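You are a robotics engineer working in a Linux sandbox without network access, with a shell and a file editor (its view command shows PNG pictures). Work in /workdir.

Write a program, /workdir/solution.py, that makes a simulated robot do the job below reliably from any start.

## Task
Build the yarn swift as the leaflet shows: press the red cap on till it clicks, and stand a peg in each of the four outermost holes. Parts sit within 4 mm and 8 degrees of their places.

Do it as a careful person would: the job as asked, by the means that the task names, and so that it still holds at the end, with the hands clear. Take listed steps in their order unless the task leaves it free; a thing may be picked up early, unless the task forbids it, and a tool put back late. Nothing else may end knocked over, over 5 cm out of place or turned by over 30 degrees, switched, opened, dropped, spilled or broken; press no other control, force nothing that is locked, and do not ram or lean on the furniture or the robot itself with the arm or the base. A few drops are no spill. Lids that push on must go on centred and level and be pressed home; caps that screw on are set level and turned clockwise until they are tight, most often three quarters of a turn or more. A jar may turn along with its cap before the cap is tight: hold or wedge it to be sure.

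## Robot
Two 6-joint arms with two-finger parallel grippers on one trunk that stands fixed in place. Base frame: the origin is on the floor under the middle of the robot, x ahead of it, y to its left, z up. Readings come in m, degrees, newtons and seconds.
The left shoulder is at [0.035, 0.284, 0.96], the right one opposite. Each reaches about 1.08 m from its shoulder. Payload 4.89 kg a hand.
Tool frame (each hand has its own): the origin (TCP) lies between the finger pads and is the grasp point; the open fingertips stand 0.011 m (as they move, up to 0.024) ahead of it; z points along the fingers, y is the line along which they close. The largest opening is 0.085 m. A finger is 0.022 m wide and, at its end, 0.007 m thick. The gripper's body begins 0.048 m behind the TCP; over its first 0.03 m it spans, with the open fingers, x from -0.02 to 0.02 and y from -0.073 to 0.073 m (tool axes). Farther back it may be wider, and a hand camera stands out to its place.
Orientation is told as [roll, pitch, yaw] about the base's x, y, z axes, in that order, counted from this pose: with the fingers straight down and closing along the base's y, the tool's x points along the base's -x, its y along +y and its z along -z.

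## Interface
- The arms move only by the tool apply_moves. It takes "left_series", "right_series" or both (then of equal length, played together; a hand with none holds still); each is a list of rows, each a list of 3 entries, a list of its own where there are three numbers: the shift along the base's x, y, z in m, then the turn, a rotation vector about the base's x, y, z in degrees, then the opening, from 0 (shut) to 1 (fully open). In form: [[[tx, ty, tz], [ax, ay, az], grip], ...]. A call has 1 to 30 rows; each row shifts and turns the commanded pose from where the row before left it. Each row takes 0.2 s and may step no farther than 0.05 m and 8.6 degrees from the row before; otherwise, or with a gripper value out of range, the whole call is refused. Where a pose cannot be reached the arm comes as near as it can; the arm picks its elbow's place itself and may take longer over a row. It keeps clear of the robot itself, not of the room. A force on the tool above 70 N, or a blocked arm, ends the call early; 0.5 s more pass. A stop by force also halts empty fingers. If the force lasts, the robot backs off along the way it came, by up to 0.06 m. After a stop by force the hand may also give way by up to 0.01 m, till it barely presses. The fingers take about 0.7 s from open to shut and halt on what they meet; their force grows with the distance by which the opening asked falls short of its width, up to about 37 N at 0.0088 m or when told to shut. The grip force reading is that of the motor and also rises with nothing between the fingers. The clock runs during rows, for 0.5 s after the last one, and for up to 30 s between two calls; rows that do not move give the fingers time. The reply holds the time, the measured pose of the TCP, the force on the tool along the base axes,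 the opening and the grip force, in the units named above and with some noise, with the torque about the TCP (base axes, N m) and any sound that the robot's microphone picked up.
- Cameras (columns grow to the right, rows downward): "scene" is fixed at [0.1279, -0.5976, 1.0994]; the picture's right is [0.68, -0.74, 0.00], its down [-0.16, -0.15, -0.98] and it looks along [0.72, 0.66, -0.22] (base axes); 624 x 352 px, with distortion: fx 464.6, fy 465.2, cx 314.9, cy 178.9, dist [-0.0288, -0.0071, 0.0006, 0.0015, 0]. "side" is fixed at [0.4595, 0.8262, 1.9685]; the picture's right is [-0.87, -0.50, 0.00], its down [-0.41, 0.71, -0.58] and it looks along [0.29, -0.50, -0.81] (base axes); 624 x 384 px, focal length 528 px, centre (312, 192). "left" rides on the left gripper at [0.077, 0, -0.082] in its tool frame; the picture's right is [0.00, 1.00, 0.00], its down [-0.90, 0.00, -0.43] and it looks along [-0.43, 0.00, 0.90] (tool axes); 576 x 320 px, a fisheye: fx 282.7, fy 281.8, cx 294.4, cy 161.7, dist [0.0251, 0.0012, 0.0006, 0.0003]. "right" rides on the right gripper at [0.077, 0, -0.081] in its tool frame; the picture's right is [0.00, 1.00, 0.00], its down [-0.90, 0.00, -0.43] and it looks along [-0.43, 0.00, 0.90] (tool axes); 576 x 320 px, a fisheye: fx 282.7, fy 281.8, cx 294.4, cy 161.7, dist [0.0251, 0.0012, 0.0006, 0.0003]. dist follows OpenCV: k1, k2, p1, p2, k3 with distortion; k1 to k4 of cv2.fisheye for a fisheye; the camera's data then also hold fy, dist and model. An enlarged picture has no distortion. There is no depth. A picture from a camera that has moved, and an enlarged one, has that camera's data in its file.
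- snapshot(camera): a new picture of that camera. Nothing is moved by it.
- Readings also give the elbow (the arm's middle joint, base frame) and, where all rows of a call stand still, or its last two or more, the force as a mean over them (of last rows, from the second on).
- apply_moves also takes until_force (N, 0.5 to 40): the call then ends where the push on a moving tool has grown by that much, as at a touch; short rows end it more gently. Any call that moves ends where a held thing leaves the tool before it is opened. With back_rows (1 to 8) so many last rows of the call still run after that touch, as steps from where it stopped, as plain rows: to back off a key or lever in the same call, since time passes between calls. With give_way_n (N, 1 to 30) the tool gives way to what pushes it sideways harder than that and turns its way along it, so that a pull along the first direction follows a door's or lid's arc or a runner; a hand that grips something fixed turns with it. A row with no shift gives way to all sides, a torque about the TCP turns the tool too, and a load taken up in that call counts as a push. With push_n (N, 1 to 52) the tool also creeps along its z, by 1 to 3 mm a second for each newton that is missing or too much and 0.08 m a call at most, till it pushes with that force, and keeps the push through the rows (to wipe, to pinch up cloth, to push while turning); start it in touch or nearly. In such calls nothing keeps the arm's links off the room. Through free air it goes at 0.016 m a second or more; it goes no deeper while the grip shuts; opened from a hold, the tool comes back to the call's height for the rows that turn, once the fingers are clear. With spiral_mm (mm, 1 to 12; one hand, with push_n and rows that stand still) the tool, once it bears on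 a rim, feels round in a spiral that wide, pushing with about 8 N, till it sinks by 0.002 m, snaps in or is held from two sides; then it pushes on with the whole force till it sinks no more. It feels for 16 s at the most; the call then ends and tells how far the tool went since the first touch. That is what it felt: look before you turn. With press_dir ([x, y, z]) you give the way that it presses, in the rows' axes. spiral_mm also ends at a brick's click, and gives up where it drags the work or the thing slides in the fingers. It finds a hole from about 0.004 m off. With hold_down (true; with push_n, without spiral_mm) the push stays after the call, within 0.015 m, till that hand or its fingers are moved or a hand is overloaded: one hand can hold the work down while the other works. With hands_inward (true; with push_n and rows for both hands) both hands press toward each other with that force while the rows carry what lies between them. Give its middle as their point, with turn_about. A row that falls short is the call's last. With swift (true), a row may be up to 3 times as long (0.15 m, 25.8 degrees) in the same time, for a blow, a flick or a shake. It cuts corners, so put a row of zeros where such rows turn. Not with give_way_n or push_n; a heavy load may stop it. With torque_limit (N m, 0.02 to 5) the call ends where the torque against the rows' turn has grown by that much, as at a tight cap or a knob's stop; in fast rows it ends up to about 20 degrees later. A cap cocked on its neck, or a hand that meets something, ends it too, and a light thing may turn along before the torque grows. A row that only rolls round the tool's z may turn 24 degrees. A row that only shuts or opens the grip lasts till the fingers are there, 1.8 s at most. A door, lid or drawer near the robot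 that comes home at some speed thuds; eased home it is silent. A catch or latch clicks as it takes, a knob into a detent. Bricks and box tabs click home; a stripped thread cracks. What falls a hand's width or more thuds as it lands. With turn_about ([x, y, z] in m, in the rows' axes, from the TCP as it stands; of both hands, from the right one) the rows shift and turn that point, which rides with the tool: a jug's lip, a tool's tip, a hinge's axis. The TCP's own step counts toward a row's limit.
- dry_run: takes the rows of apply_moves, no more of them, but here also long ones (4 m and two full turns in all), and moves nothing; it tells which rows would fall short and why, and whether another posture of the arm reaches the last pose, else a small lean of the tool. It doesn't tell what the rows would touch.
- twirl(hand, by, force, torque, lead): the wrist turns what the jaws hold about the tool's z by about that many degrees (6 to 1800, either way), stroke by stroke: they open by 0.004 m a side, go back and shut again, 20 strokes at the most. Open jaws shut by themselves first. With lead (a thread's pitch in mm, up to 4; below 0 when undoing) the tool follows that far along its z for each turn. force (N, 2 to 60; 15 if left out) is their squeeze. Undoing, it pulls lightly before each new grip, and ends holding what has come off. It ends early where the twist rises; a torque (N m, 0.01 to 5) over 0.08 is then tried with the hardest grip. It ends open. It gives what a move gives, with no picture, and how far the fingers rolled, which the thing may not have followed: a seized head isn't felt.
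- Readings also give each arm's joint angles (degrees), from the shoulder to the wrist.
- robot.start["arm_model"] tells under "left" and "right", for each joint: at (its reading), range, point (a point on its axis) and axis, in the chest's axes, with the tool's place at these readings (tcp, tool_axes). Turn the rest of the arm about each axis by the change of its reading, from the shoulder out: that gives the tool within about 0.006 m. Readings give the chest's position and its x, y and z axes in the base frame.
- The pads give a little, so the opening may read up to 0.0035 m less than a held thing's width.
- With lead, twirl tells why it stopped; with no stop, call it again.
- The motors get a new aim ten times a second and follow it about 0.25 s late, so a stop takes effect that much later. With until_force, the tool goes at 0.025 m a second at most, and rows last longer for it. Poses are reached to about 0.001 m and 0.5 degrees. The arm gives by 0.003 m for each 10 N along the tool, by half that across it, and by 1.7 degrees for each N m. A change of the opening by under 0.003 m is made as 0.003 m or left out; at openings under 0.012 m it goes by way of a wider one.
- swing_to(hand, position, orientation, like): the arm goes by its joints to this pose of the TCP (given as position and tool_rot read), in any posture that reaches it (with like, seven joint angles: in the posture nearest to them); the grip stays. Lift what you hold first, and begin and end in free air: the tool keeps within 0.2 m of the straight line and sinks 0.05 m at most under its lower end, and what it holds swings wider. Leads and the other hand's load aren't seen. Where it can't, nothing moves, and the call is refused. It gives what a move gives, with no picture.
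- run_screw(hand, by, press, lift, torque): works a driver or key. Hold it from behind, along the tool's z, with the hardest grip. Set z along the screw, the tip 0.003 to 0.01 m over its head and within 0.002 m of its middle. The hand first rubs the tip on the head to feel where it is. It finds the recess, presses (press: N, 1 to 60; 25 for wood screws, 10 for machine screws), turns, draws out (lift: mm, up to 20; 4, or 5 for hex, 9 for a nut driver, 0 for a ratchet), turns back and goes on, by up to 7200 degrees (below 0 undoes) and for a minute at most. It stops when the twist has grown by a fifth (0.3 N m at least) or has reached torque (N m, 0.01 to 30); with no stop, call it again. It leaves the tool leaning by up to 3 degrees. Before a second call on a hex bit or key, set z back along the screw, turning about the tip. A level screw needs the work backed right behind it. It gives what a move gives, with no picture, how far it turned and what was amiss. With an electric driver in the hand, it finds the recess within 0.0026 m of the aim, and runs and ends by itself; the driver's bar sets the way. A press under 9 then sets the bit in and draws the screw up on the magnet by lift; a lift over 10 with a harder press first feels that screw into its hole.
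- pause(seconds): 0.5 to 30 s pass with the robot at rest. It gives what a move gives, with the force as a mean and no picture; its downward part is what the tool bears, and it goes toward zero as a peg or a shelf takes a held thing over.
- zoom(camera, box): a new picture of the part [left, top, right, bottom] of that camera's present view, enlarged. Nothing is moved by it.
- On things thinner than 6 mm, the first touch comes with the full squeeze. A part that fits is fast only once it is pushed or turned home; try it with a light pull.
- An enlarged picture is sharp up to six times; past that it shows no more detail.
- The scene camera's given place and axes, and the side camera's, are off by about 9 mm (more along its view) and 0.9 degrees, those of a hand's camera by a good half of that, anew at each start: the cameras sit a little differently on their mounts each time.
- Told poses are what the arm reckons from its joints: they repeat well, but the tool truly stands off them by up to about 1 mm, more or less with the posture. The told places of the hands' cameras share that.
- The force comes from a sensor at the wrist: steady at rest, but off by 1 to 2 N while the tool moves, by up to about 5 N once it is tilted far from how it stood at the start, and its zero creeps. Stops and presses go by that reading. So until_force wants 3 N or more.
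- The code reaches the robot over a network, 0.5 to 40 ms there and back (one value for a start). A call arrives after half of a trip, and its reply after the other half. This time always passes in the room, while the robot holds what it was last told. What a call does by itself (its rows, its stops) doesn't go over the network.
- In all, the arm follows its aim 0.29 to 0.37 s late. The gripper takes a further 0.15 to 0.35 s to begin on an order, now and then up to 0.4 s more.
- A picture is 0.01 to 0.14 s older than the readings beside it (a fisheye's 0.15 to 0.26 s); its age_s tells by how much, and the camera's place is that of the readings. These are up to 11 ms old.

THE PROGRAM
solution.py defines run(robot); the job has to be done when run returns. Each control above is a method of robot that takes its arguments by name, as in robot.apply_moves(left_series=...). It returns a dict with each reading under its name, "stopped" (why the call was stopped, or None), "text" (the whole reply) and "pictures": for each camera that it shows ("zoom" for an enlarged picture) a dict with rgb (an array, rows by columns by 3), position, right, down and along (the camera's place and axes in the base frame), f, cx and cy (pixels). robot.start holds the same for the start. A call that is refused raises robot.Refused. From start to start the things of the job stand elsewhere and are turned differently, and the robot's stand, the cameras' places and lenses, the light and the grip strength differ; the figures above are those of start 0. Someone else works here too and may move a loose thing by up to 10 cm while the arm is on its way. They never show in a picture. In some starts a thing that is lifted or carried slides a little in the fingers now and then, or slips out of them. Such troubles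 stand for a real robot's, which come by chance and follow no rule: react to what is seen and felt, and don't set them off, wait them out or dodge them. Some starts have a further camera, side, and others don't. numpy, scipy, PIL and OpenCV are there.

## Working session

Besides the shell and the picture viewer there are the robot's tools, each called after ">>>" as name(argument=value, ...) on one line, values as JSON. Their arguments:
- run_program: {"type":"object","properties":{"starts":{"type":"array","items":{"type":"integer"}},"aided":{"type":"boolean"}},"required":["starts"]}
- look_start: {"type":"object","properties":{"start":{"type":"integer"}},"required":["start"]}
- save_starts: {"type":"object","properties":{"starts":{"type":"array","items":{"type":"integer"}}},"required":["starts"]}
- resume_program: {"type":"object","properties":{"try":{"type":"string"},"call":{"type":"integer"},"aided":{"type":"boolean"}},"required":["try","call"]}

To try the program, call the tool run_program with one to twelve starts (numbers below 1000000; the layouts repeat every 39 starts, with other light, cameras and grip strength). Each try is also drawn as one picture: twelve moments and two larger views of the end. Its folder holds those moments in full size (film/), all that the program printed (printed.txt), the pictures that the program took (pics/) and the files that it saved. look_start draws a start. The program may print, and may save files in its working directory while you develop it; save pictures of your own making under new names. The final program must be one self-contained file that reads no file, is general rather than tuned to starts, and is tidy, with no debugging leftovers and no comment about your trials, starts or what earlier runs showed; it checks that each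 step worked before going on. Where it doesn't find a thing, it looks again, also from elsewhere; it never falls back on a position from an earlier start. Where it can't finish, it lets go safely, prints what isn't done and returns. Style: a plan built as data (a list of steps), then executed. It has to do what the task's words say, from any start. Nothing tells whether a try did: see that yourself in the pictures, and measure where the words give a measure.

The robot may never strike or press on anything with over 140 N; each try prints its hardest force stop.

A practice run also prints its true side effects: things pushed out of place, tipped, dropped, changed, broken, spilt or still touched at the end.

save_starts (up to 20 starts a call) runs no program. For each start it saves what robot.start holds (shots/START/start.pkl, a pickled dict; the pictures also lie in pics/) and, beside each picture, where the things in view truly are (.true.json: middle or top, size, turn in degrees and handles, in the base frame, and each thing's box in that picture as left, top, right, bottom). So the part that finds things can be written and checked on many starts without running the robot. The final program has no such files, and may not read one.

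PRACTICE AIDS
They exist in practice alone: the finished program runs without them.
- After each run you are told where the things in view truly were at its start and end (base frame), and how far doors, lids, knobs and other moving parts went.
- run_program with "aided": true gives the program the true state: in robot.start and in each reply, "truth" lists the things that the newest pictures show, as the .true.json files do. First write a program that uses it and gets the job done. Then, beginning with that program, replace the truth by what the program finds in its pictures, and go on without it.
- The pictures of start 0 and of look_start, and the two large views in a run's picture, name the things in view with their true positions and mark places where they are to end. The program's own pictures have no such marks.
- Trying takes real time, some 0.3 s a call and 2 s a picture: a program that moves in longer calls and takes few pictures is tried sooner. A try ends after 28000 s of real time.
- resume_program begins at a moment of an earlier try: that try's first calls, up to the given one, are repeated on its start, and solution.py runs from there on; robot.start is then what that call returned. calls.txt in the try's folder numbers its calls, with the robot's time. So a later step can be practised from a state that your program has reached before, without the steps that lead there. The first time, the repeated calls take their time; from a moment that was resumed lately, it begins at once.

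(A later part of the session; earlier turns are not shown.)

```bash
cd /workdir; cat src/c_survey.py src/d_arm.py src/e_kit.py
```

```text
# ---------------------------------------------------------------- finding things on the table

CELL = 3 * MM
MAP_X, MAP_Y = np.arange(0.45, 1.2, CELL), np.arange(-0.7, 0.7, CELL)
TINT_OF_LOG_RGB = np.array([[1, -1, 0], [0, 1, -1], [1 / 9, 1 / 9, 1 / 9]], np.float32).T
TINTS = {"dark wood": (0.25, 0.18, -0.07), "light wood": (0.17, 0.26, 0.03), "brass": (0.2, 0.65, -0.04),
         "red": (0.6, 0.0, -0.08), "white": (0.0, 0.0, 0.13)}


def map_points(height):
    return np.stack(np.meshgrid(MAP_X, MAP_Y, [height], indexing="ij"), -1)[:, :, 0]


def contrast_kernel(outline, gap, band, solid=True):
    """Averages a map inside the outline (or along its inner edge) and subtracts the band around it."""
    half = int((np.abs(outline).max() + gap + band) / CELL) + 2
    inside = np.zeros((2 * half + 1,) * 2, np.uint8)
    cv2.fillConvexPoly(inside, cv2.convexHull(np.round(outline[:, 1::-1] / CELL + half).astype(np.int32)), 1)
    away = (ndimage.distance_transform_edt(1 - inside) - ndimage.distance_transform_edt(inside)) * CELL
    core, ring = (away < 0) & (solid | (away >= -band)), (away > gap) & (away <= gap + band)
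    return (core / core.sum() - ring / ring.sum()).astype(np.float32)


class Survey:
    """Overview pictures merged into colour maps of the table as seen from above."""

    def __init__(self, views, height):
        self.views, self.height, self.background = views, height, 0
        self.pictures = [self.tinted(view) for view in views]
        coarse = cv2.resize(self.merged(height), None, fx=1 / 6, fy=1 / 6, interpolation=cv2.INTER_AREA)
        self.background = cv2.resize(ndimage.median_filter(coarse, (13, 15, 1)), (len(MAP_Y), len(MAP_X)))

    def tinted(self, view):
        """The picture's tints against its commonest one, with a fourth channel that is zero on the fingers."""
        free = np.ones(view.rgb.shape[:2], np.float32)
        for centre, radius in zip(view.fingers, view.finger_radii):
            size = 1.3 * radius / MM * view.pixels_per_mm(centre) + 2
            cv2.circle(free, view.pixels(centre).astype(int).tolist(), int(size), 0, -1)
        picture = np.dstack([np.log(view.rgb + 4) @ TINT_OF_LOG_RGB, free])
        middle = sample(picture, view.pixels(map_points(self.height)[75:185:3, 100:370:3]))
        picture[..., :3] -= np.median(middle[middle[..., 3] > 0.99], 0)[:3]
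        return picture

    def merged(self, height, known=()):
        """The cells' tints against their surroundings, from the pictures in which no known thing covers them."""
        points, total, weights = map_points(height), 0, 1e-6
        for view, picture in zip(self.views, self.pictures):
            picture = picture.copy()
            for thing in known:
                hull = cv2.convexHull(view.pixels(thing.outline()).astype(np.int32))
                cv2.polylines(cv2.fillConvexPoly(picture, hull, 0), [hull], True, 0, 3)
            seen = sample(picture, view.pixels(points))
            weight = (seen[..., 3:] > 0.99) * unit(view.eye - points)[..., 2:] ** 4
            total, weights = total + weight * (seen[..., :3] - self.background), weights + weight
        return (total / weights).astype(np.float32)

    def likeness(self, colour, heights, known):
        """From 0 to 1, how much each cell has this colour at all of these heights over the board."""
        tints = np.mean([self.merged(self.height + height, known) for height in heights], 0)
        wanted = np.array(TINTS[colour], np.float32)
        strength = np.clip(tints @ wanted / (wanted @ wanted), 0, 1)
        return (strength * np.clip((unit(tints) @ unit(wanted) - 0.6) / 0.3, 0, 1)).astype(np.float32)

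    def board(self, shape):
        """The board's pose: it is less green than the table round it."""
        redness = np.clip(self.merged(self.height)[..., 0], -0.08, 0.05)
        best = (-np.inf, None)
        for yaw in np.arange(-30, 31, 1.5):
            kernel = contrast_kernel(shape.edges[:, 0] @ turn(UP * yaw).T, 0, 15 * MM, solid=False)
            scores = cv2.filter2D(redness, -1, kernel, borderType=cv2.BORDER_CONSTANT)
            row, column = np.unravel_index(scores.argmax(), scores.shape)
            if scores.max() > best[0]:
                best = (scores.max(), level((MAP_X[row], MAP_Y[column], self.height - shape.height / 2), yaw))
        return best[1]

    def spots(self, thing, stance, allowed, known):
        """Scores and places on the board of what looks like the thing in this stance, among the allowed cells."""
        outline = thing.shape.edges[:, 0] @ stance.T
        rise = -outline[:, 2].min()
        heights = np.arange(0.5, 2, 0.4) * rise if rise > 30 * MM else [rise + 9 * MM]
        likeness = self.likeness(thing.colour, heights, known)
        length, width = np.ptp(outline[:, :2], axis=0)
        yaws = np.arange(-90, 90, 4) if length > 1.5 * width else [0]
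        outline *= 0.85 if length < 0.06 else 1
        kernels = (contrast_kernel(outline @ turn(UP * yaw).T, 10 * MM, 12 * MM) for yaw in yaws)
        scores = np.stack([cv2.filter2D(likeness, -1, kernel) for kernel in kernels])
        best = scores.max(0) * allowed
        peaks = np.argwhere((best == ndimage.maximum_filter(best, 15)) & (best > 0.12))
        return [(best[row, column], level((MAP_X[row], MAP_Y[column], self.height), yaws[scores[:, row, column].argmax()]))
                for row, column in peaks]


# ---------------------------------------------------------------- the arms

FULL_OPENING = 0.085


class Setback(Exception):
    """A step did not go as planned."""


class OutOfSight(Setback):
    """The hand cannot get to a place from which to look."""


def straight(start, goal, step):
    """Poses along the straight way to the goal, at most a step and 7 degrees apart."""
    count = int(np.ceil(max(apart(start, goal) / step, np.linalg.norm(turn_between(start, goal)) / 7, 1)))
    return [between(start, goal, share) for share in np.arange(1, count + 1) / count]


class Arm:
    """One arm with its gripper and camera. `load` is the part it holds, `hold` that part's pose in the tool."""

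    def __init__(self, robot, side, sounds):
        self.robot, self.side, self.sounds = robot, side, sounds
        model = robot.start["arm_model"][side]
        base, shoulder, _, elbow, wrist, bend, _ = np.array(model["point"])
        _, across, _, _, _, link, along = np.array(model["axis"])
        self.base = pose(base + robot.start["chest position"])
        self.mirror = np.diag([1, -np.sign(base[1]), 1, 1])
        self.upper = np.linalg.norm(np.cross(elbow - shoulder, across))
        self.fore = np.linalg.norm(np.cross(wrist - elbow, across))
        self.offset = abs((bend - base) @ across)
        self.link, self.hand = np.abs(np.array([link, along]) @ (model["tcp"] - bend))
        self.home = self.on_own_side((0.5, 0.5, 1.08), 0)
        self.load, self.hold, self.grip = None, None, 1.0
        self.read(robot.start)
        self.aim = self.tool
        self.lens, self.mount = robot.start["pictures"][side], np.eye(4)
        self.camera = inverse(self.tool) @ told_frame(self.lens)

    def on_own_side(self, position, lean):
        return pose(np.array(position) * [1, np.sign(self.base[1, 3]), 1], tool_axes(0, lean))

    def joints(self, tools):
        """Swing, shoulder, elbow, wrist link, bend and roll angles (radians); out of reach the elbow stays bent."""
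        local = self.mirror @ inverse(self.base) @ tools @ self.mirror
        thumb, along = local[..., :3, 0], local[..., :3, 2]
        x, y, _ = np.moveaxis(wrist := local[..., :3, 3] - self.hand * along, -1, 0)
        swing = np.arctan2(y, x) - np.arcsin(np.minimum(self.offset / np.hypot(x, y), 1))
        ahead = np.stack([np.cos(swing), np.sin(swing), 0 * swing], -1)
        side = np.cross(UP, ahead)
        link = unit(np.cross(along, side))
        out, high = dot(wrist - self.link * link, ahead), dot(wrist - self.link * link, UP)
        stretch = (out ** 2 + high ** 2 - self.upper ** 2 - self.fore ** 2) / (2 * self.upper * self.fore)
        elbow = np.arccos(np.clip(stretch, -1, 0.99))
        shoulder = np.arctan2(out, high) - np.arctan2(self.fore * np.sin(elbow), self.upper + self.fore * np.cos(elbow))
        return np.stack([swing, shoulder, elbow, np.arctan2(dot(link, ahead), link[..., 2]),
                         np.arccos(np.clip(dot(along, side), -1, 1)),
                         np.arctan2(-dot(thumb, np.cross(along, link)), -dot(thumb, link))], -1)

    def chain(self, joints):
        """The tool poses at these angles, and the three points of the wrist."""
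        swing, shoulder, elbow, pitch, bend, roll = np.moveaxis(joints, -1, 0)[..., None]
        ahead = np.concatenate([np.cos(swing), np.sin(swing), 0 * swing], -1)
        side = np.cross(UP, ahead)
        upper, fore, link = (np.sin(angle) * ahead + np.cos(angle) * UP for angle in (shoulder, shoulder + elbow, pitch))
        along = np.cos(bend) * side + np.sin(bend) * np.cross(side, link)
        thumb = -np.cos(roll) * link - np.sin(roll) * np.cross(along, link)
        points = np.cumsum([self.upper * upper + self.fore * fore, self.offset * side, self.link * link,
                            self.hand * along], 0)
        tools = np.tile(np.eye(4), (*joints.shape[:-1], 1, 1))
        tools[..., :3, :] = np.stack([thumb, np.cross(along, thumb), along, points[3]], -1)
        wrist = carry(self.base @ self.mirror, np.moveaxis(points[:3], 0, -2))
        return self.base @ self.mirror @ tools @ self.mirror, wrist

    def strain(self, tools):
        """Zero for tool poses that the arm takes with ease, infinite for those it cannot take."""
        _, _, elbow, pitch, bend, roll = np.moveaxis(np.degrees(self.joints(tools)), -1, 0)
        margin = np.min([elbow - 12, 60 - np.abs(bend - 90), 168 - np.abs(roll), 65 - np.abs(pitch - 85)], 0)
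        return np.where(margin > 0, (np.maximum(25 - margin, 0) / 12) ** 2, np.inf)

    def gaps(self, tools, things, width=None):
        """The room between each thing and the hand at each tool pose: as it is now, or empty at the given width."""
        balls = gripper_balls(round(width or self.width, 3))
        if self.load and not width:
            points = carry(self.hold, self.load.shape.edges[::5, 0])
            balls = np.r_[balls, np.c_[points, np.zeros(len(points))]]
        centres = balls[:, :3] @ tools[:, :3, :3].transpose(0, 2, 1) + tools[:, None, :3, 3]
        centres = np.concatenate([centres, self.chain(self.joints(tools))[1]], 1)
        radii = np.r_[balls[:, 3], [0.06] * 3]
        return np.stack([(thing.distance(centres) - radii).min(1) for thing in things], 1)

    def route(self, goal, height, direct):
        """Tool poses up to the height, across and down to the goal, by the joints or with the TCP going straight."""
        corners = np.array([self.aim, *(raised(end, max(0, height - end[2, 3])) for end in (self.aim, goal)), goal])
        legs = []
        for ends in zip(corners, corners[1:]):
            start, end = self.joints(np.array(ends))
            legs.append(self.chain(np.linspace(start, end, 2 + int(np.abs(end - start).sum() / 0.03)))[0])
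            if direct:
                legs[-1][:, :3, 3] = np.linspace(ends[0][:3, 3], ends[1][:3, 3], len(legs[-1]))
        return np.concatenate(legs)

    def listen(self, reply):
        self.sounds += re.findall(r"heard: (.*)", reply["text"])
        return reply

    def read(self, reply):
        axes = Rotation.from_euler("xyz", reply[f"{self.side}_tool_rot"], degrees=True).as_matrix()
        self.tool = pose(reply[f"{self.side}_position"], axes @ FINGERS_DOWN)
        self.width = reply[f"{self.side}_grip_width"]
        if self.load:
            self.load.pose = self.tool @ self.hold

    def follow(self, tools, **options):
        """Moves through the tool poses; tells whether a touch ended the move. `aim` is the pose last commanded."""
        for first in range(0, len(tools), 30):
            steps = list(zip([self.aim, *tools[first:]], tools[first:first + 30]))
            rows = [[(after - before)[:3, 3].tolist(), turn_between(before, after).tolist(), self.grip]
                    for before, after in steps]
            reply = self.listen(self.robot.apply_moves(**{f"{self.side}_series": rows}, **options))
            self.read(reply)
            self.aim = steps[-1][1]
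            if reply["stopped"]:
                passed = (between(*step, share) for step in steps for share in np.linspace(0, 1, 9))
                self.aim = min(passed, key=lambda tool: apart(tool, self.tool))
            adrift = "push_n" in options or apart(self.aim, self.tool) > 3 * MM
            self.aim = between(self.aim, self.tool, 1 if adrift else 0 if options else 0.25)
            if self.load and self.width < self.load.span - 6 * MM:
                raise Setback(f"the {self.load.name} left the fingers")
            if reply["stopped"]:
                if "as much as was asked" not in reply["stopped"] and "push_n" not in options:
                    raise Setback(reply["stopped"])
                return True
        return False

    def move(self, goal, step=0.03, **options):
        return self.follow(straight(self.aim, goal, step), **options)

    def rise(self, height):
        """Goes straight up, gently at first."""
        start = raised(self.aim, min(height, 0.02))
        self.follow([*straight(self.aim, start, 0.007), *straight(start, raised(self.aim, height), 0.02)])

    def open_to(self, width):
        grip = float(np.clip(width / FULL_OPENING, 0, 1))
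        if grip != self.grip:
            self.grip = grip
            self.follow([self.aim])

    def state(self, tool):
        """What a camera's view depends on: its mount, the tool's pose, the opening and the load."""
        return self.mount, tool, round(self.width, 3), self.load and Thing(self.load.shape, tool @ self.hold)

    def sight(self, tool):
        return Sight(self.lens, tool @ self.camera, *self.state(tool))

    def overview(self):
        reply = self.listen(self.robot.snapshot(camera=self.side))
        return View(reply["pictures"][self.side], *self.state(self.tool))

    def close_up(self, points, margin):
        """An enlarged picture of these points with a margin round them."""
        sight = self.sight(self.tool)
        pixels = sight.pixels(points)
        low, high = np.clip([pixels.min(0), pixels.max(0)], 0, sight.size)
        half = np.max(high - low) / 2 + margin / MM * sight.pixels_per_mm(points.mean(0))
        half = np.minimum(max(half, 48), sight.size / 2)
        centre = np.clip((low + high) / 2, half, sight.size - half)
        box = np.r_[centre - half, centre + half].astype(int).tolist()
        reply = self.listen(self.robot.zoom(camera=self.side, box=box))
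        return View(reply["pictures"]["zoom"], *self.state(self.tool))


# ---------------------------------------------------------------- the kit

SPINDLE = Round([(4, 0), (4, 90), (2.5, 92)])
SPINDLE_FOOT = Bar((260, 44, 28), 5, 45.2, 1, spindle=SPINDLE)
CROSS_FOOT = Bar((260, 44, 28), 5, 45.2, -1, bore=9.4)
LOWER_ARM, UPPER_ARM = (Bar((340, 30, 18), 5, 31.2, side, [(100, 11), (125, 11), (150, 11)], 9.3) for side in (1, -1))
HUB = Round([(24, 0), (24, 30)], (9, 9))
COLLAR = Round([(15, 0), (15, 16)], (9, 9))
CAP = Round([(13, 0), (13, 19), (8, 22.9), (5, 23)], (9, 0))
PEG = Round([(3.5, 0), (5, 2), (5, 16), (8, 16), (8, 88), (10.5, 94), (10.5, 99), (6, 104)])
TENON, OUTER_HOLE = 16 * MM, 150 * MM
BOARD = Block(0.38, 0.88, 0.008)
USUAL_BOARD_HEIGHT = 0.75

# For each part on the spindle: how high over the spindle foot it is let go (mm), its turn, and the part it crosses.
STACK = {"cross foot": (0, 90, None), "hub": (29, 0, None), "lower arm": (53, 0, None),
         "upper arm": (53, 90, "lower arm"), "collar": (70, 0, None), "cap": (94, 0, None)}

UPRIGHT, OVERTURNED = np.eye(3), turn([180, 0, 0])
LYING = [turn(UP * yaw) @ turn([0, 90, 0]) for yaw in range(0, 360, 45)]
LEANING = [turn(UP * yaw) @ turn([0, lean, 0]) for lean in (22, 68, 112, 150) for yaw in range(0, 360, 45)]
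ON_EDGE = [turn([roll, 0, 0]) for roll in (90, -90)]
TIPPING = [turn([roll, 0, 0]) for roll in (48, -48)]    # a bar that is let go like this falls flat
LEANS = (-150, -135, -120, -60, -50, -40, -30, -15, 0, 10, 15, 20, 25, 30, 35, 40, 45, 50, 60, 75, 90, 120, 135, 150)


@dataclass(eq=False)
class Part(Thing):
    name: str = ""
    colour: str = ""
    girth: float = 0.0      # its width where it is gripped
    holds: tuple = ()       # the points (x, z in mm) at which it may be gripped
    stances: tuple = ([UPRIGHT],)   # the usual ways in which it lies, in groups that look alike from above
    twin: Bar = None        # a shape that differs from its own only at the middle
    seat: "Seat" = None     # its place in the swift, once it sits there

    @property
    def is_bar(self):
        return isinstance(self.shape, Bar)

    @property
    def is_on_edge(self):
        return self.is_bar and self.pose is not None and abs(self.pose[2, 1]) > 0.55

    @property
    def span(self):
        """Its width between the fingers."""
        return self.shape.height if self.is_on_edge else self.girth

    def symmetries(self):
        """The turns of the part that leave it looking the same."""
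        if self.is_bar:
            return np.array([level(0, 0), level(0, 180)])
        sides = (UPRIGHT, OVERTURNED) if np.ptp(self.shape.radii) == 0 else (UPRIGHT,)
        return np.array([level(0, yaw) @ pose(0, side) for yaw in range(0, 360, 15) for side in sides])

    def grips(self):
        """Tool poses in the part's frame, and costs that grow with a small pad contact or a long lever."""
        tip, balls = fingertip_reach(self.span), gripper_balls(self.span)
        pad = np.array(list(product(np.arange(-11, 12) * MM, [self.span / 2], tip - np.arange(37) * MM)))
        sides, rim = (ON_EDGE, self.girth / 2 - 6 * MM) if self.is_on_edge else ([UPRIGHT], 0)
        tools, costs = [], []
        for side, (x, z), lean, bite in product(sides, self.holds, LEANS, range(-2, 17, 2)):
            axes = tool_axes(0, lean)
            tool = pose(0, side) @ pose((x * MM, 0, z * MM + rim) + (bite * MM - tip) * axes[:, 2], axes)
            contact = pad[self.shape.distance(carry(tool, pad)) < 0.15 * MM]
            body = carry(tool, balls[:, :3]) + np.array([-5, 0, 5])[:, None, None] * side[:, 2] * MM
            if len(contact) > 15 and np.min(self.shape.distance(body) - balls[:, 3]) > -0.2 * MM:
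                tools.append(tool)
                costs.append(12 * MM / np.linalg.norm(contact.std(0)) + np.hypot(x, z) / 20)
        return np.array(tools), np.array(costs)


def kit():
    """The parts, in the order in which they are looked for."""
    along_bar = [(-offset, 0) for offset in (45, 55, 70, 85)]
    parts = [Part(SPINDLE_FOOT, None, "spindle foot", "dark wood", 44 * MM, twin=CROSS_FOOT),
             Part(CROSS_FOOT, None, "cross foot", "dark wood", 44 * MM, along_bar, twin=SPINDLE_FOOT),
             Part(LOWER_ARM, None, "lower arm", "light wood", 30 * MM, along_bar, twin=UPPER_ARM),
             Part(UPPER_ARM, None, "upper arm", "light wood", 30 * MM, along_bar, twin=LOWER_ARM),
             *(Part(PEG, None, f"peg {number}", "dark wood", 16 * MM, [(0, z) for z in (-32, -22, -12, 0, 12, 20)],
                    ([UPRIGHT], LYING[::4])) for number in (1, 2, 3, 4)),
             Part(HUB, None, "hub", "white", 48 * MM, [(0, 0), (0, 6)], ([UPRIGHT, *LYING[:4]],)),
             Part(COLLAR, None, "collar", "brass", 30 * MM, [(0, 0), (0, 3)], ([UPRIGHT, *LYING[:4]],)),
             Part(CAP, None, "cap", "red", 26 * MM, [(0, -2), (0, 2)], ([UPRIGHT, OVERTURNED, *LYING],))]
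    return {part.name: part for part in parts}


@dataclass
class Seat:
    """A place for a part: an offset from its support, entered from above over this depth."""
    support: Thing
    offset: np.ndarray
    depth: float = 0.0
    mate: Thing = None      # a part whose heading it has to follow instead of the support's

    @property
    def pose(self):
        yaw = heading((self.mate or self.support).pose[:3, 0])
        return level(carry(levelled(self.support.pose), self.offset[:3, 3]), yaw) @ pose(0, self.offset[:3, :3])

    def holds(self, part):
        """Whether the part sits here."""
        if part.pose is None or apart(part.pose, self.pose) > 8 * MM or (part.pose - self.pose)[2, 3] > 3.5 * MM:
            return False
        turns = np.linalg.norm([turn_between(self.pose @ twist, part.pose) for twist in part.symmetries()], axis=1)
        return turns.min() < (5 if part.is_bar else 9)


@dataclass
class Way:
    """How a part is taken to a seat; the grasp is the tool's pose in the part's frame."""
    cost: float = np.inf
    arm: Arm = None
    part: Part = None
    seat: Seat = None
    grasp: np.ndarray = None
```

```bash
cd /workdir; sed -n 1,400p src/f_builder.py
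```

```text
# ---------------------------------------------------------------- looking

SURE = 0.6          # the share of a part's edges that has to show for it to count as seen
PLAIN = 0.75        # the same where there is only one picture to go by
SURVEY_POSITIONS = ((0.64, 0.08, 1.03), (0.79, 0.22, 1.03), (0.64, 0.38, 1.03))


class Bench:
    """The robot at the table: what is known to stand where, safe travel, and looking."""

    def __init__(self, robot):
        self.sounds = []
        self.arms = [Arm(robot, side, self.sounds) for side in ("left", "right")]
        self.parts = kit()
        self.foot, self.cap = self.parts["spindle foot"], self.parts["cap"]
        self.rotor = [self.parts["lower arm"], self.parts["upper arm"]]
        self.pegs = [part for part in self.parts.values() if part.shape is PEG]
        self.board, self.fixtures, self.overviews, self.maps = Thing(BOARD), [], [], None
        self.height, self.inspected = USUAL_BOARD_HEIGHT, False

    def known(self, *but):
        """The parts that are known to stand on the board."""
        but += tuple(arm.load for arm in self.arms)
        return [part for part in self.parts.values() if part.pose is not None and part not in but]

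    def loose(self, *but):
        return [part for part in self.known(self.foot, *but) if not part.seat]

    def others(self, *but):
        return self.known(*but) + self.fixtures

    def obstacles(self, *but):
        """The known things, the board and table, the leaflet behind them, and room for what is not found yet."""
        if self.board.pose is None:
            return [Thing(Block(3, 3, 0.22), level(UP * self.height))]
        things = [*self.others(*but), self.board,
                  Thing(Block(3, 3, 0.1), self.board.pose @ level((0, 0, -0.05 - BOARD.height / 2))),
                  Thing(Block(0.2, 3, 3), self.board.pose @ level((BOARD.length / 2 + 0.13, 0, 0)))]
        if any(part.pose is None for part in self.parts.values()):
            things.append(Thing(Block(3, 3, 0.21), level(UP * self.height)))
        return things

    def riders(self, part):
        return [rider for rider in self.known() if rider.seat and (rider.seat.mate or rider.seat.support) is part]

    def put(self, part, frame):
        """Notes a part's pose; what is built on it goes along."""
        for rider in self.riders(part):
            self.put(rider, frame @ inverse(part.pose) @ rider.pose)
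        part.pose = frame

    def lose(self, part):
        for rider in self.riders(part):
            self.lose(rider)
        part.pose, part.seat, self.maps = None, None, None

    def travel(self, arm, goal):
        """Goes to the goal, over an arch just high enough to clear everything, with the other arm out of the way."""
        for other in self.arms:
            if other is not arm and goal is not arm.home and apart(other.tool, other.home) > 0.02:
                self.travel(other, other.home)
        heights = np.arange(min(arm.aim[2, 3], goal[2, 3]), 1.2, 0.015)
        for room, height, direct in product((0.028, 0.012), heights, (True, False)):
            path = arm.route(goal, height, direct)
            if direct and not np.all(np.isfinite(arm.strain(path))):
                continue
            gaps = arm.gaps(path, self.obstacles()).min(1)
            near_ends = [gaps[end] + 0.3 * np.linalg.norm((path - path[end])[:, :2, 3], axis=1) for end in (0, -1)]
            if np.all(gaps > np.minimum(np.minimum(*near_ends), room) - 3 * MM):
                break
        else:
            raise Setback("there is no free way for the hand")
        stops, step = [arm.aim], 0.03 if arm.load else 0.04
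        for before, after in zip(path, path[1:]):
            if len(straight(stops[-1], after, step)) > 1:
                stops += straight(stops[-1], before, step)
        arm.follow([*stops[1:], *straight(stops[-1], goal, step), goal, goal])
        if apart(arm.tool, goal) > 0.01:
            raise Setback("the hand did not get where it was sent")

    def viewpoint(self, arm, thing, earlier):
        """The cost and tool pose from which the thing shows best, and from another side than in the earlier views."""
        focus, tools = thing.pose[:3, 3], []
        for yaw, lean, aside in product(range(-100, 101, 20), (0, 12, 24, 36), (-0.1, 0, 0.1) if arm.load else (0,)):
            axes = tool_axes(yaw, lean)
            tools.append(pose(focus - axes @ carry(arm.camera, (aside, 0, 0.24 + thing.shape.length / 4)), axes))
        tools = np.array(tools)
        costs = arm.strain(tools) + 0.3 * np.abs(arm.joints(tools) - arm.joints(arm.tool)).sum(1)
        costs[arm.gaps(tools, self.obstacles()).min(1) < 0.018] = np.inf
        for index in np.flatnonzero(np.isfinite(costs)):
            sight = arm.sight(tools[index])
            points = carry(thing.pose, sight.facing(thing)[0][:, 0])
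            costs[index] += 6 * np.mean(~sight.shows(points[::1 + len(points) // 40], thing, self.others(thing)))
            for view in earlier:
                likeness = unit(view.eye - focus) @ unit(sight.eye - focus)
                costs[index] += 14 * max(0, likeness - 0.7)
        return costs.min(), tools[costs.argmin()]

    def look(self, arm, thing, count, earlier=()):
        """Close-ups of the thing from different sides."""
        views = list(earlier)
        for _ in range(count):
            cost, tool = self.viewpoint(arm, thing, views)
            if not np.isfinite(cost):
                raise OutOfSight("there is no place from which to look")
            self.travel(arm, tool)
            views.append(arm.close_up(thing.outline(), 0.018))
        return views

    def nearest_arm(self, thing):
        return min(self.arms, key=lambda arm: apart(arm.base, thing.pose))

    def survey(self):
        """Maps the table from above with both hand cameras; the first pictures also serve to correct them."""
        self.overviews = []
        for arm in sorted(self.arms, key=lambda arm: -apart(arm.tool, arm.home)):
            views = []
            for position in SURVEY_POSITIONS:
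                self.travel(arm, arm.on_own_side(position, 5))
                arm.open_to(FULL_OPENING)
                views.append(arm.overview())
            if self.board.pose is None and not calibrate(views):
                raise Setback(f"the {arm.side} camera does not make out its fingertips")
            self.overviews += views
        self.maps = Survey(self.overviews, self.height)
        if self.board.pose is None:
            self.board.pose = self.maps.board(BOARD)

    def leads(self, part, odd_stances):
        """Places where the maps show the part's colour and outline, the likeliest first; each a list of poses."""
        if not self.maps:
            self.survey()
        beyond = self.board.distance(map_points(self.height + 0.015))
        weights = np.select([beyond < 0.03, beyond < 0.07], [1, 0.5], 0)
        spots = [(score, spot, group + odd_stances) for group in part.stances
                 for score, spot in self.maps.spots(part, group[0], weights, self.known())]
        return [[base @ self.standing(part, stance) for base in (spot, *self.propped(part, spot)) for stance in group]
                for _, spot, group in sorted(spots, key=lambda spot: -spot[0])[:4]]

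    def standing(self, part, stance):
        """The pose of a part that rests at the origin in this stance."""
        return pose(-UP * np.min(part.shape.edges[:, 0] @ stance[2]), stance)

    def propped(self, part, spot):
        """If a bar at this spot of the board would lie on other things: a list with the spot raised and pitched."""
        offsets, levels = np.linspace(-0.5, 0.5, 41) * part.shape.length, np.arange(0, 0.08, 2 * MM)
        columns = spot[:3, 3] + offsets[:, None, None] * spot[:3, 0] + levels[:, None] * UP
        filled = np.any([thing.distance(columns) < 0 for thing in (self.board, *self.others(part))], 0)
        pitches = np.arange(-25, 25.1, 0.5)
        lifts = ((filled * levels).max(1) + np.tan(np.radians(pitches))[:, None] * offsets).max(1)
        if not part.is_bar or lifts.min() < 4 * MM:
            return []
        return [raised(spot, lifts.min()) @ pose(0, turn([0, pitches[lifts.argmin()], 0]))]

    def float_of(self, shape, frame):
        """How far a shape's lowest point is over the board, or beside the board over the table."""
        beside = self.board.distance(np.r_[frame[:2, 3], self.board.pose[2, 3]]) > 0
        return Thing(shape, frame).outline()[:, 2].min() - self.height + beside * BOARD.height

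    def locate(self, part, guesses, views):
        """The pose near one of the guesses in which the views show the part's shape, if there is one."""
        def is_taken(frame):
            return any(other.shape is part.shape and apart(other.pose, frame) < 0.012 for other in self.known(part))

        def merit(found):
            return found.support - 0.03 * min(abs(self.float_of(part.shape, found.pose)) / MM, 4) - is_taken(found.pose)

        spread, others = np.array((9, 6, 5, 1.5, 1.5, 2.5) if part.is_bar else (8, 8, 8, 11, 11, 0.1)), self.others(part)
        best = max((fit(views, part.shape, guess, spread, others, guess[:3, :3]) for guess in guesses), key=merit)
        gap = self.float_of(part.shape, best.pose)
        if gap < -2.5 * MM or 3.5 * MM < gap < 7.5 * MM:
            resting = raised(best.pose, -gap)
            spread[:3] *= 1 - 0.85 * np.abs(resting[2, :3])
            best = max(best, fit(views, part.shape, resting, spread, others, resting[:3, :3]), key=merit)
        return best.pose if best.support > SURE and not is_taken(best.pose) else None

    def recognise(self, part, guesses, views):
        """Like locate, but tells a bar from its twin, and gives a round part a level y axis."""
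        frame = self.locate(part, guesses, views)
        if frame is None:
            return None
        if part.twin:
            own, twin = (match_edges(views, Thing(shape.waist(), frame), self.others(part), 0.4)[1]
                         for shape in (part.shape, part.twin))
            return frame if own > twin else None
        axis = frame[:3, 2]
        across = unit(np.cross(axis, (1, 0, 0) if abs(axis[2]) > 0.7 else UP))
        return pose(frame[:3, 3], np.stack([np.cross(across, axis), across, axis], 1))

    def follow_up(self, part, guesses):
        """Looks closely at a place where this part, or another missing one of its kind, may be."""
        thing = Thing(part.shape, guesses[0])
        with suppress(OutOfSight):
            views = self.look(self.nearest_arm(thing), thing, 2)
            for candidate in self.parts.values():
                if candidate.pose is None and (candidate.colour, candidate.girth) == (part.colour, part.girth):
                    candidate.pose = self.recognise(candidate, guesses, views)
                    if candidate.pose is not None:
                        return

    def find(self, part):
        """Finds a part by the latest maps, else by new ones and allowing that it has fallen askew."""
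        for odd_stances in ([], ON_EDGE if part.is_bar else LEANING):
            for guesses in self.leads(part, odd_stances):
                self.follow_up(part, guesses)
                if part.pose is not None:
                    return
            self.maps = None
        raise Setback(f"the {part.name} is not to be found")

    def find_lost(self):
        for part in self.parts.values():
            if part.pose is None:
                self.find(part)

    def find_foot(self):
        """Finds the spindle foot, and corrects the board's height and place by it."""
        self.find(self.foot)
        self.height = self.foot.pose[2, 3] - self.foot.shape.height / 2
        self.maps = Survey(self.overviews, self.height)
        self.board.pose = self.maps.board(BOARD)

    def find_all(self):
        """Finds the loose parts, and notes the rack under the pegs and the rails under the arms."""
        self.find_lost()
        self.fixtures = [Thing(Block(0.032, 0.05, 0.018), pose((*peg.pose[:2, 3], self.height + 0.009), self.board.pose[:3, :3]))
                         for peg in self.pegs if tilt(peg.pose) < 10]
        self.fixtures += [Thing(Block(0.26, 0.08, 0.01), raised(part.pose, -0.0145)) for part in self.rotor]

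    def refit(self, part, views, spread, needed=SURE):
        """Corrects a part's pose by the views; tells whether they showed it."""
        guess = levelled(part.pose) if part is self.foot or part.seat else part.pose
        found = fit(views, part.shape, guess, spread, self.others(part), guess[:3, :3])
        if found.support > needed:
            self.put(part, found.pose)
        return found.support > needed

    def confirm(self, arm, part, *guesses):
        """Measures a part from where the hand is, and from two other sides if that leaves doubt."""
        spread = (3, 3, 1.2, 0.5, 0.5, 1.5) if part.is_bar else (2, 2, 1.2, 1.5, 1.5, 0.1)
        if self.refit(part, [arm.close_up(part.outline(), 0.012)], spread, PLAIN):
            return
        frame = self.locate(part, [part.pose, *guesses], self.look(arm, part, 2))
        if frame is None:
            self.lose(part)
            raise Setback(f"the {part.name} is not where it was")
        self.put(part, frame)

    def measure_swift(self, arm):
        """Measures the spindle foot, and the arms that can spin on it, with this arm's camera."""
        views = self.look(arm, self.foot, 2)
        for shift, swing, spin in ((4, 2, 3), (15, 6, 20), (4, 2, 3)):
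            seen = [self.refit(self.foot, views, (shift, shift, 1, 0.15, 0.15, swing))]
            seen += [self.refit(part, views, (shift / 5, shift / 5, 0.7, 0.3, 0.3, spin)) for part in self.rotor if part.seat]
            if all(seen) and shift < 10:
                return
        if not self.parts["hub"].seat:
            self.lose(self.foot)
        raise Setback("the swift is not where it was")


# ---------------------------------------------------------------- handling

HOVER = 15 * MM     # how far a held part stays over its seat's entry while it is looked at
SPARE = 14 * MM     # how much wider than a part the fingers open
NEARLY = 5 * MM     # from this height over its seat a part drops home by itself
FEATHER, TOUCH, NUDGE, PRESSES = 3.5, 5, 8, (18, 27, 36)     # newtons


class Builder(Bench):
    """Takes parts to their seats."""

    def posture_costs(self, arm, part, frame, tools, lift):
        """Costs of tool poses at a part that has this pose, as far as they don't depend on other things."""
        tips = np.array([(x, y * (part.span / 2 + 7 * MM), fingertip_reach(part.span))
                         for x in (-0.011, 0.011) for y in (-1, 1)])
        lowest = (tools[..., 2, :3] @ tips.T).min(-1) + tools[..., 2, 3]
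        lean = np.degrees(np.arccos(np.clip(-tools[..., 2, 2], -1, 1)))
        usable = (lean < 61) & ((np.abs(tools[..., 2, 1]) < 0.45) | part.is_on_edge)
        usable &= lowest > Thing(part.shape, frame).outline()[:, 2].min() + 2.5 * MM
        costs = np.full(lean.shape, np.inf)
        costs[usable] = (np.maximum(arm.strain(tools[usable]), arm.strain(raised(tools[usable], lift)))
                         + (lean[usable] / 45) ** 2 + (arm.joints(tools[usable])[:, 5] / 2) ** 2)
        return costs

    def roomiest(self, arm, part, frame, tools, costs):
        """Of the tool poses at a part, the cheapest once the room round the hand is counted: its cost and index."""
        things, costs, usable = [Thing(part.shape, frame), *self.obstacles(part)], costs.copy(), np.isfinite(costs)
        gaps = arm.gaps(tools[usable], things, part.span + SPARE) / MM
        costs[usable] += np.where(gaps.min(1) > 2.5, np.sum((np.maximum(9 - gaps[:, 1:], 0) / 6) ** 2, 1), np.inf)
        for index in np.argsort(costs)[:np.isfinite(costs).sum()]:
            way_up = np.array([raised(tools[index], height) for height in np.arange(0.015, 0.08, 0.015)])
            if arm.gaps(way_up, things, part.span + SPARE).min() > 2.5 * MM:
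                return costs[index], index
        return np.inf, 0

    def best_way(self, part, start, seat):
        """The best hand and grasp that serve both at the start pose and at the seat."""
        (grips, grip_costs), turns, best = part.grips(), part.symmetries(), Way()
        ends = [(frame, frame @ turns @ grips[:, None], self.lift_for(part, frame)) for frame in (start, seat.pose)]
        for arm in self.arms:
            costs = [self.posture_costs(arm, part, *end) for end in ends]
            bounds = grip_costs + sum(cost.min(1) for cost in costs)
            for index in np.argsort(bounds):
                if bounds[index] >= best.cost - 1:
                    break
                (taking, first), (leaving, _) = (self.roomiest(arm, part, frame, tools[index], cost[index])
                                                 for (frame, tools, _), cost in zip(ends, costs))
                if grip_costs[index] + taking + leaving < best.cost:
                    best = Way(grip_costs[index] + taking + leaving, arm, part, seat, turns[first] @ grips[index])
        return best

    def best_twist(self, arm, seat):
        """The harmless turn of the held part in the seat that suits the arm best, or None if none will do."""
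        part, turns = arm.load, arm.load.symmetries()
        tools = seat.pose @ turns @ inverse(arm.hold)
        costs = self.posture_costs(arm, part, seat.pose, tools, self.lift_for(part, seat.pose))
        cost, index = self.roomiest(arm, part, seat.pose, tools, costs)
        return turns[index] if np.isfinite(cost) else None

    def lift_for(self, part, frame):
        """How far the hand has to rise from a grasp to be clear of the part, or the part to be off the spindle."""
        outline = Thing(part.shape, frame).outline()[:, 2]
        if self.foot.pose is not None and np.linalg.norm((frame - self.foot.pose)[:2, 3]) < 0.01:
            return max(self.foot.pose[2, 3] + SPINDLE.height - outline.min() + HOVER, 0.05)
        return max(outline.max() - frame[2, 3] + 0.03, 0.05)

    def free_holes(self):
        """The outermost holes without a peg, the farthest first."""
        holes = [Seat(bar, level((end * OUTER_HOLE, 0, (bar.shape.height + PEG.height) / 2 - TENON)), TENON)
                 for bar in self.rotor if bar.seat for end in (1, -1)]
        holes = [hole for hole in holes if all(apart(hole.pose, peg.seat.pose) > 0.02 for peg in self.pegs if peg.seat)]
        return sorted(holes, key=lambda hole: -hole.pose[0, 3] - 0.5 * hole.pose[1, 3])

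    def rests(self, part):
        """Seats where a part can be put down to be gripped anew: free holes, and roomy places on the board."""
        seats, others = [], self.others(part)
        if part.is_bar:
            stances = [turn(UP * yaw) @ side for yaw in (0, 90) for side in (TIPPING if part.is_on_edge else [UPRIGHT])]
        elif part.shape is PEG:
            stances = LYING[::2]
            seats = [hole for hole in self.free_holes() if all(apart(hole.pose, o.pose) > 0.02 for o in others)]
        else:
            stances = [UPRIGHT, *LYING[::2]]
        if self.foot.pose is not None:
            others += [Thing(Block(0.34, 0.05, 0.3), self.foot.pose @ level(0, yaw)) for yaw in (0, 90)]
        places = [(x, y, BOARD.height / 2) for x in np.arange(-0.15, 0.1, 0.025) for y in np.arange(-0.4, 0.41, 0.025)]
        for stance in stances:
            frames = np.array([level(place) @ self.standing(part, stance) for place in places])
            points = np.array([carry(frame, part.shape.edges[::20, 0]) for frame in frames])
            on_board = np.all(np.abs(points[..., :2]) < np.array([BOARD.length, BOARD.width]) / 2, (1, 2))
            room = np.min([thing.distance(carry(self.board.pose, points)).min(1) for thing in others], 0)
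            merit = np.where(on_board & (room > 0.012), np.minimum(room, 0.08), -np.inf)
            merit -= 0.1 * np.linalg.norm(frames[:, :2, 3] - (-0.1, 0), axis=1)
            if np.isfinite(merit.max()):
                seats.append(Seat(self.board, frames[merit.argmax()]))
        return seats

    def detour(self, candidates, seat=None):
        """The way to a rest from which the seat can be reached, failing that to any rest."""
        fallback = Way()
        for part in candidates:
            for rest in self.rests(part):
                way = self.best_way(part, part.pose, rest)
                if way.arm and not rest.holds(part):
                    if not seat or self.best_way(part, rest.pose, seat).arm:
                        return way
                    fallback = fallback if fallback.arm else way
        return fallback

    def next_way(self, candidates, seat):
        """Clears the seat if something lies there; else takes the handiest candidate to it, or to a rest on the way."""
        for part in self.loose(*candidates):
            if Thing(candidates[0].shape, seat.pose).distance(part.outline()).min() < 4 * MM:
                return self.detour([part])
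        way = min((self.best_way(part, part.pose, seat) for part in candidates), key=lambda way: way.cost)
        return way if way.arm else self.detour(candidates, seat)

    @contextmanager
    def imagining_swing(self, angle):
        """For planning: takes the arms to be swung round the spindle by this angle."""
        part, start = self.rotor[0], self.rotor[0].pose
        self.put(part, start @ level(0, angle))
        yield
        self.put(part, start)

    def best_swing(self, angle):
        """The best hand and grasp for swinging the arms round the spindle by this angle, if they touch nothing."""
        part, best = self.rotor[0], Way()
        grips, grip_costs = part.grips()
        grasps = np.concatenate(part.symmetries()[:, None] @ grips)
        for arm in self.arms:
            costs = np.tile(grip_costs, 2)
            for swing in np.linspace(0, angle, 10):
                with self.imagining_swing(swing):
                    if any(bar.distance(other.outline()).min() < 5 * MM
                           for bar in self.rotor if bar.seat for other in self.loose()):
                        return best
```

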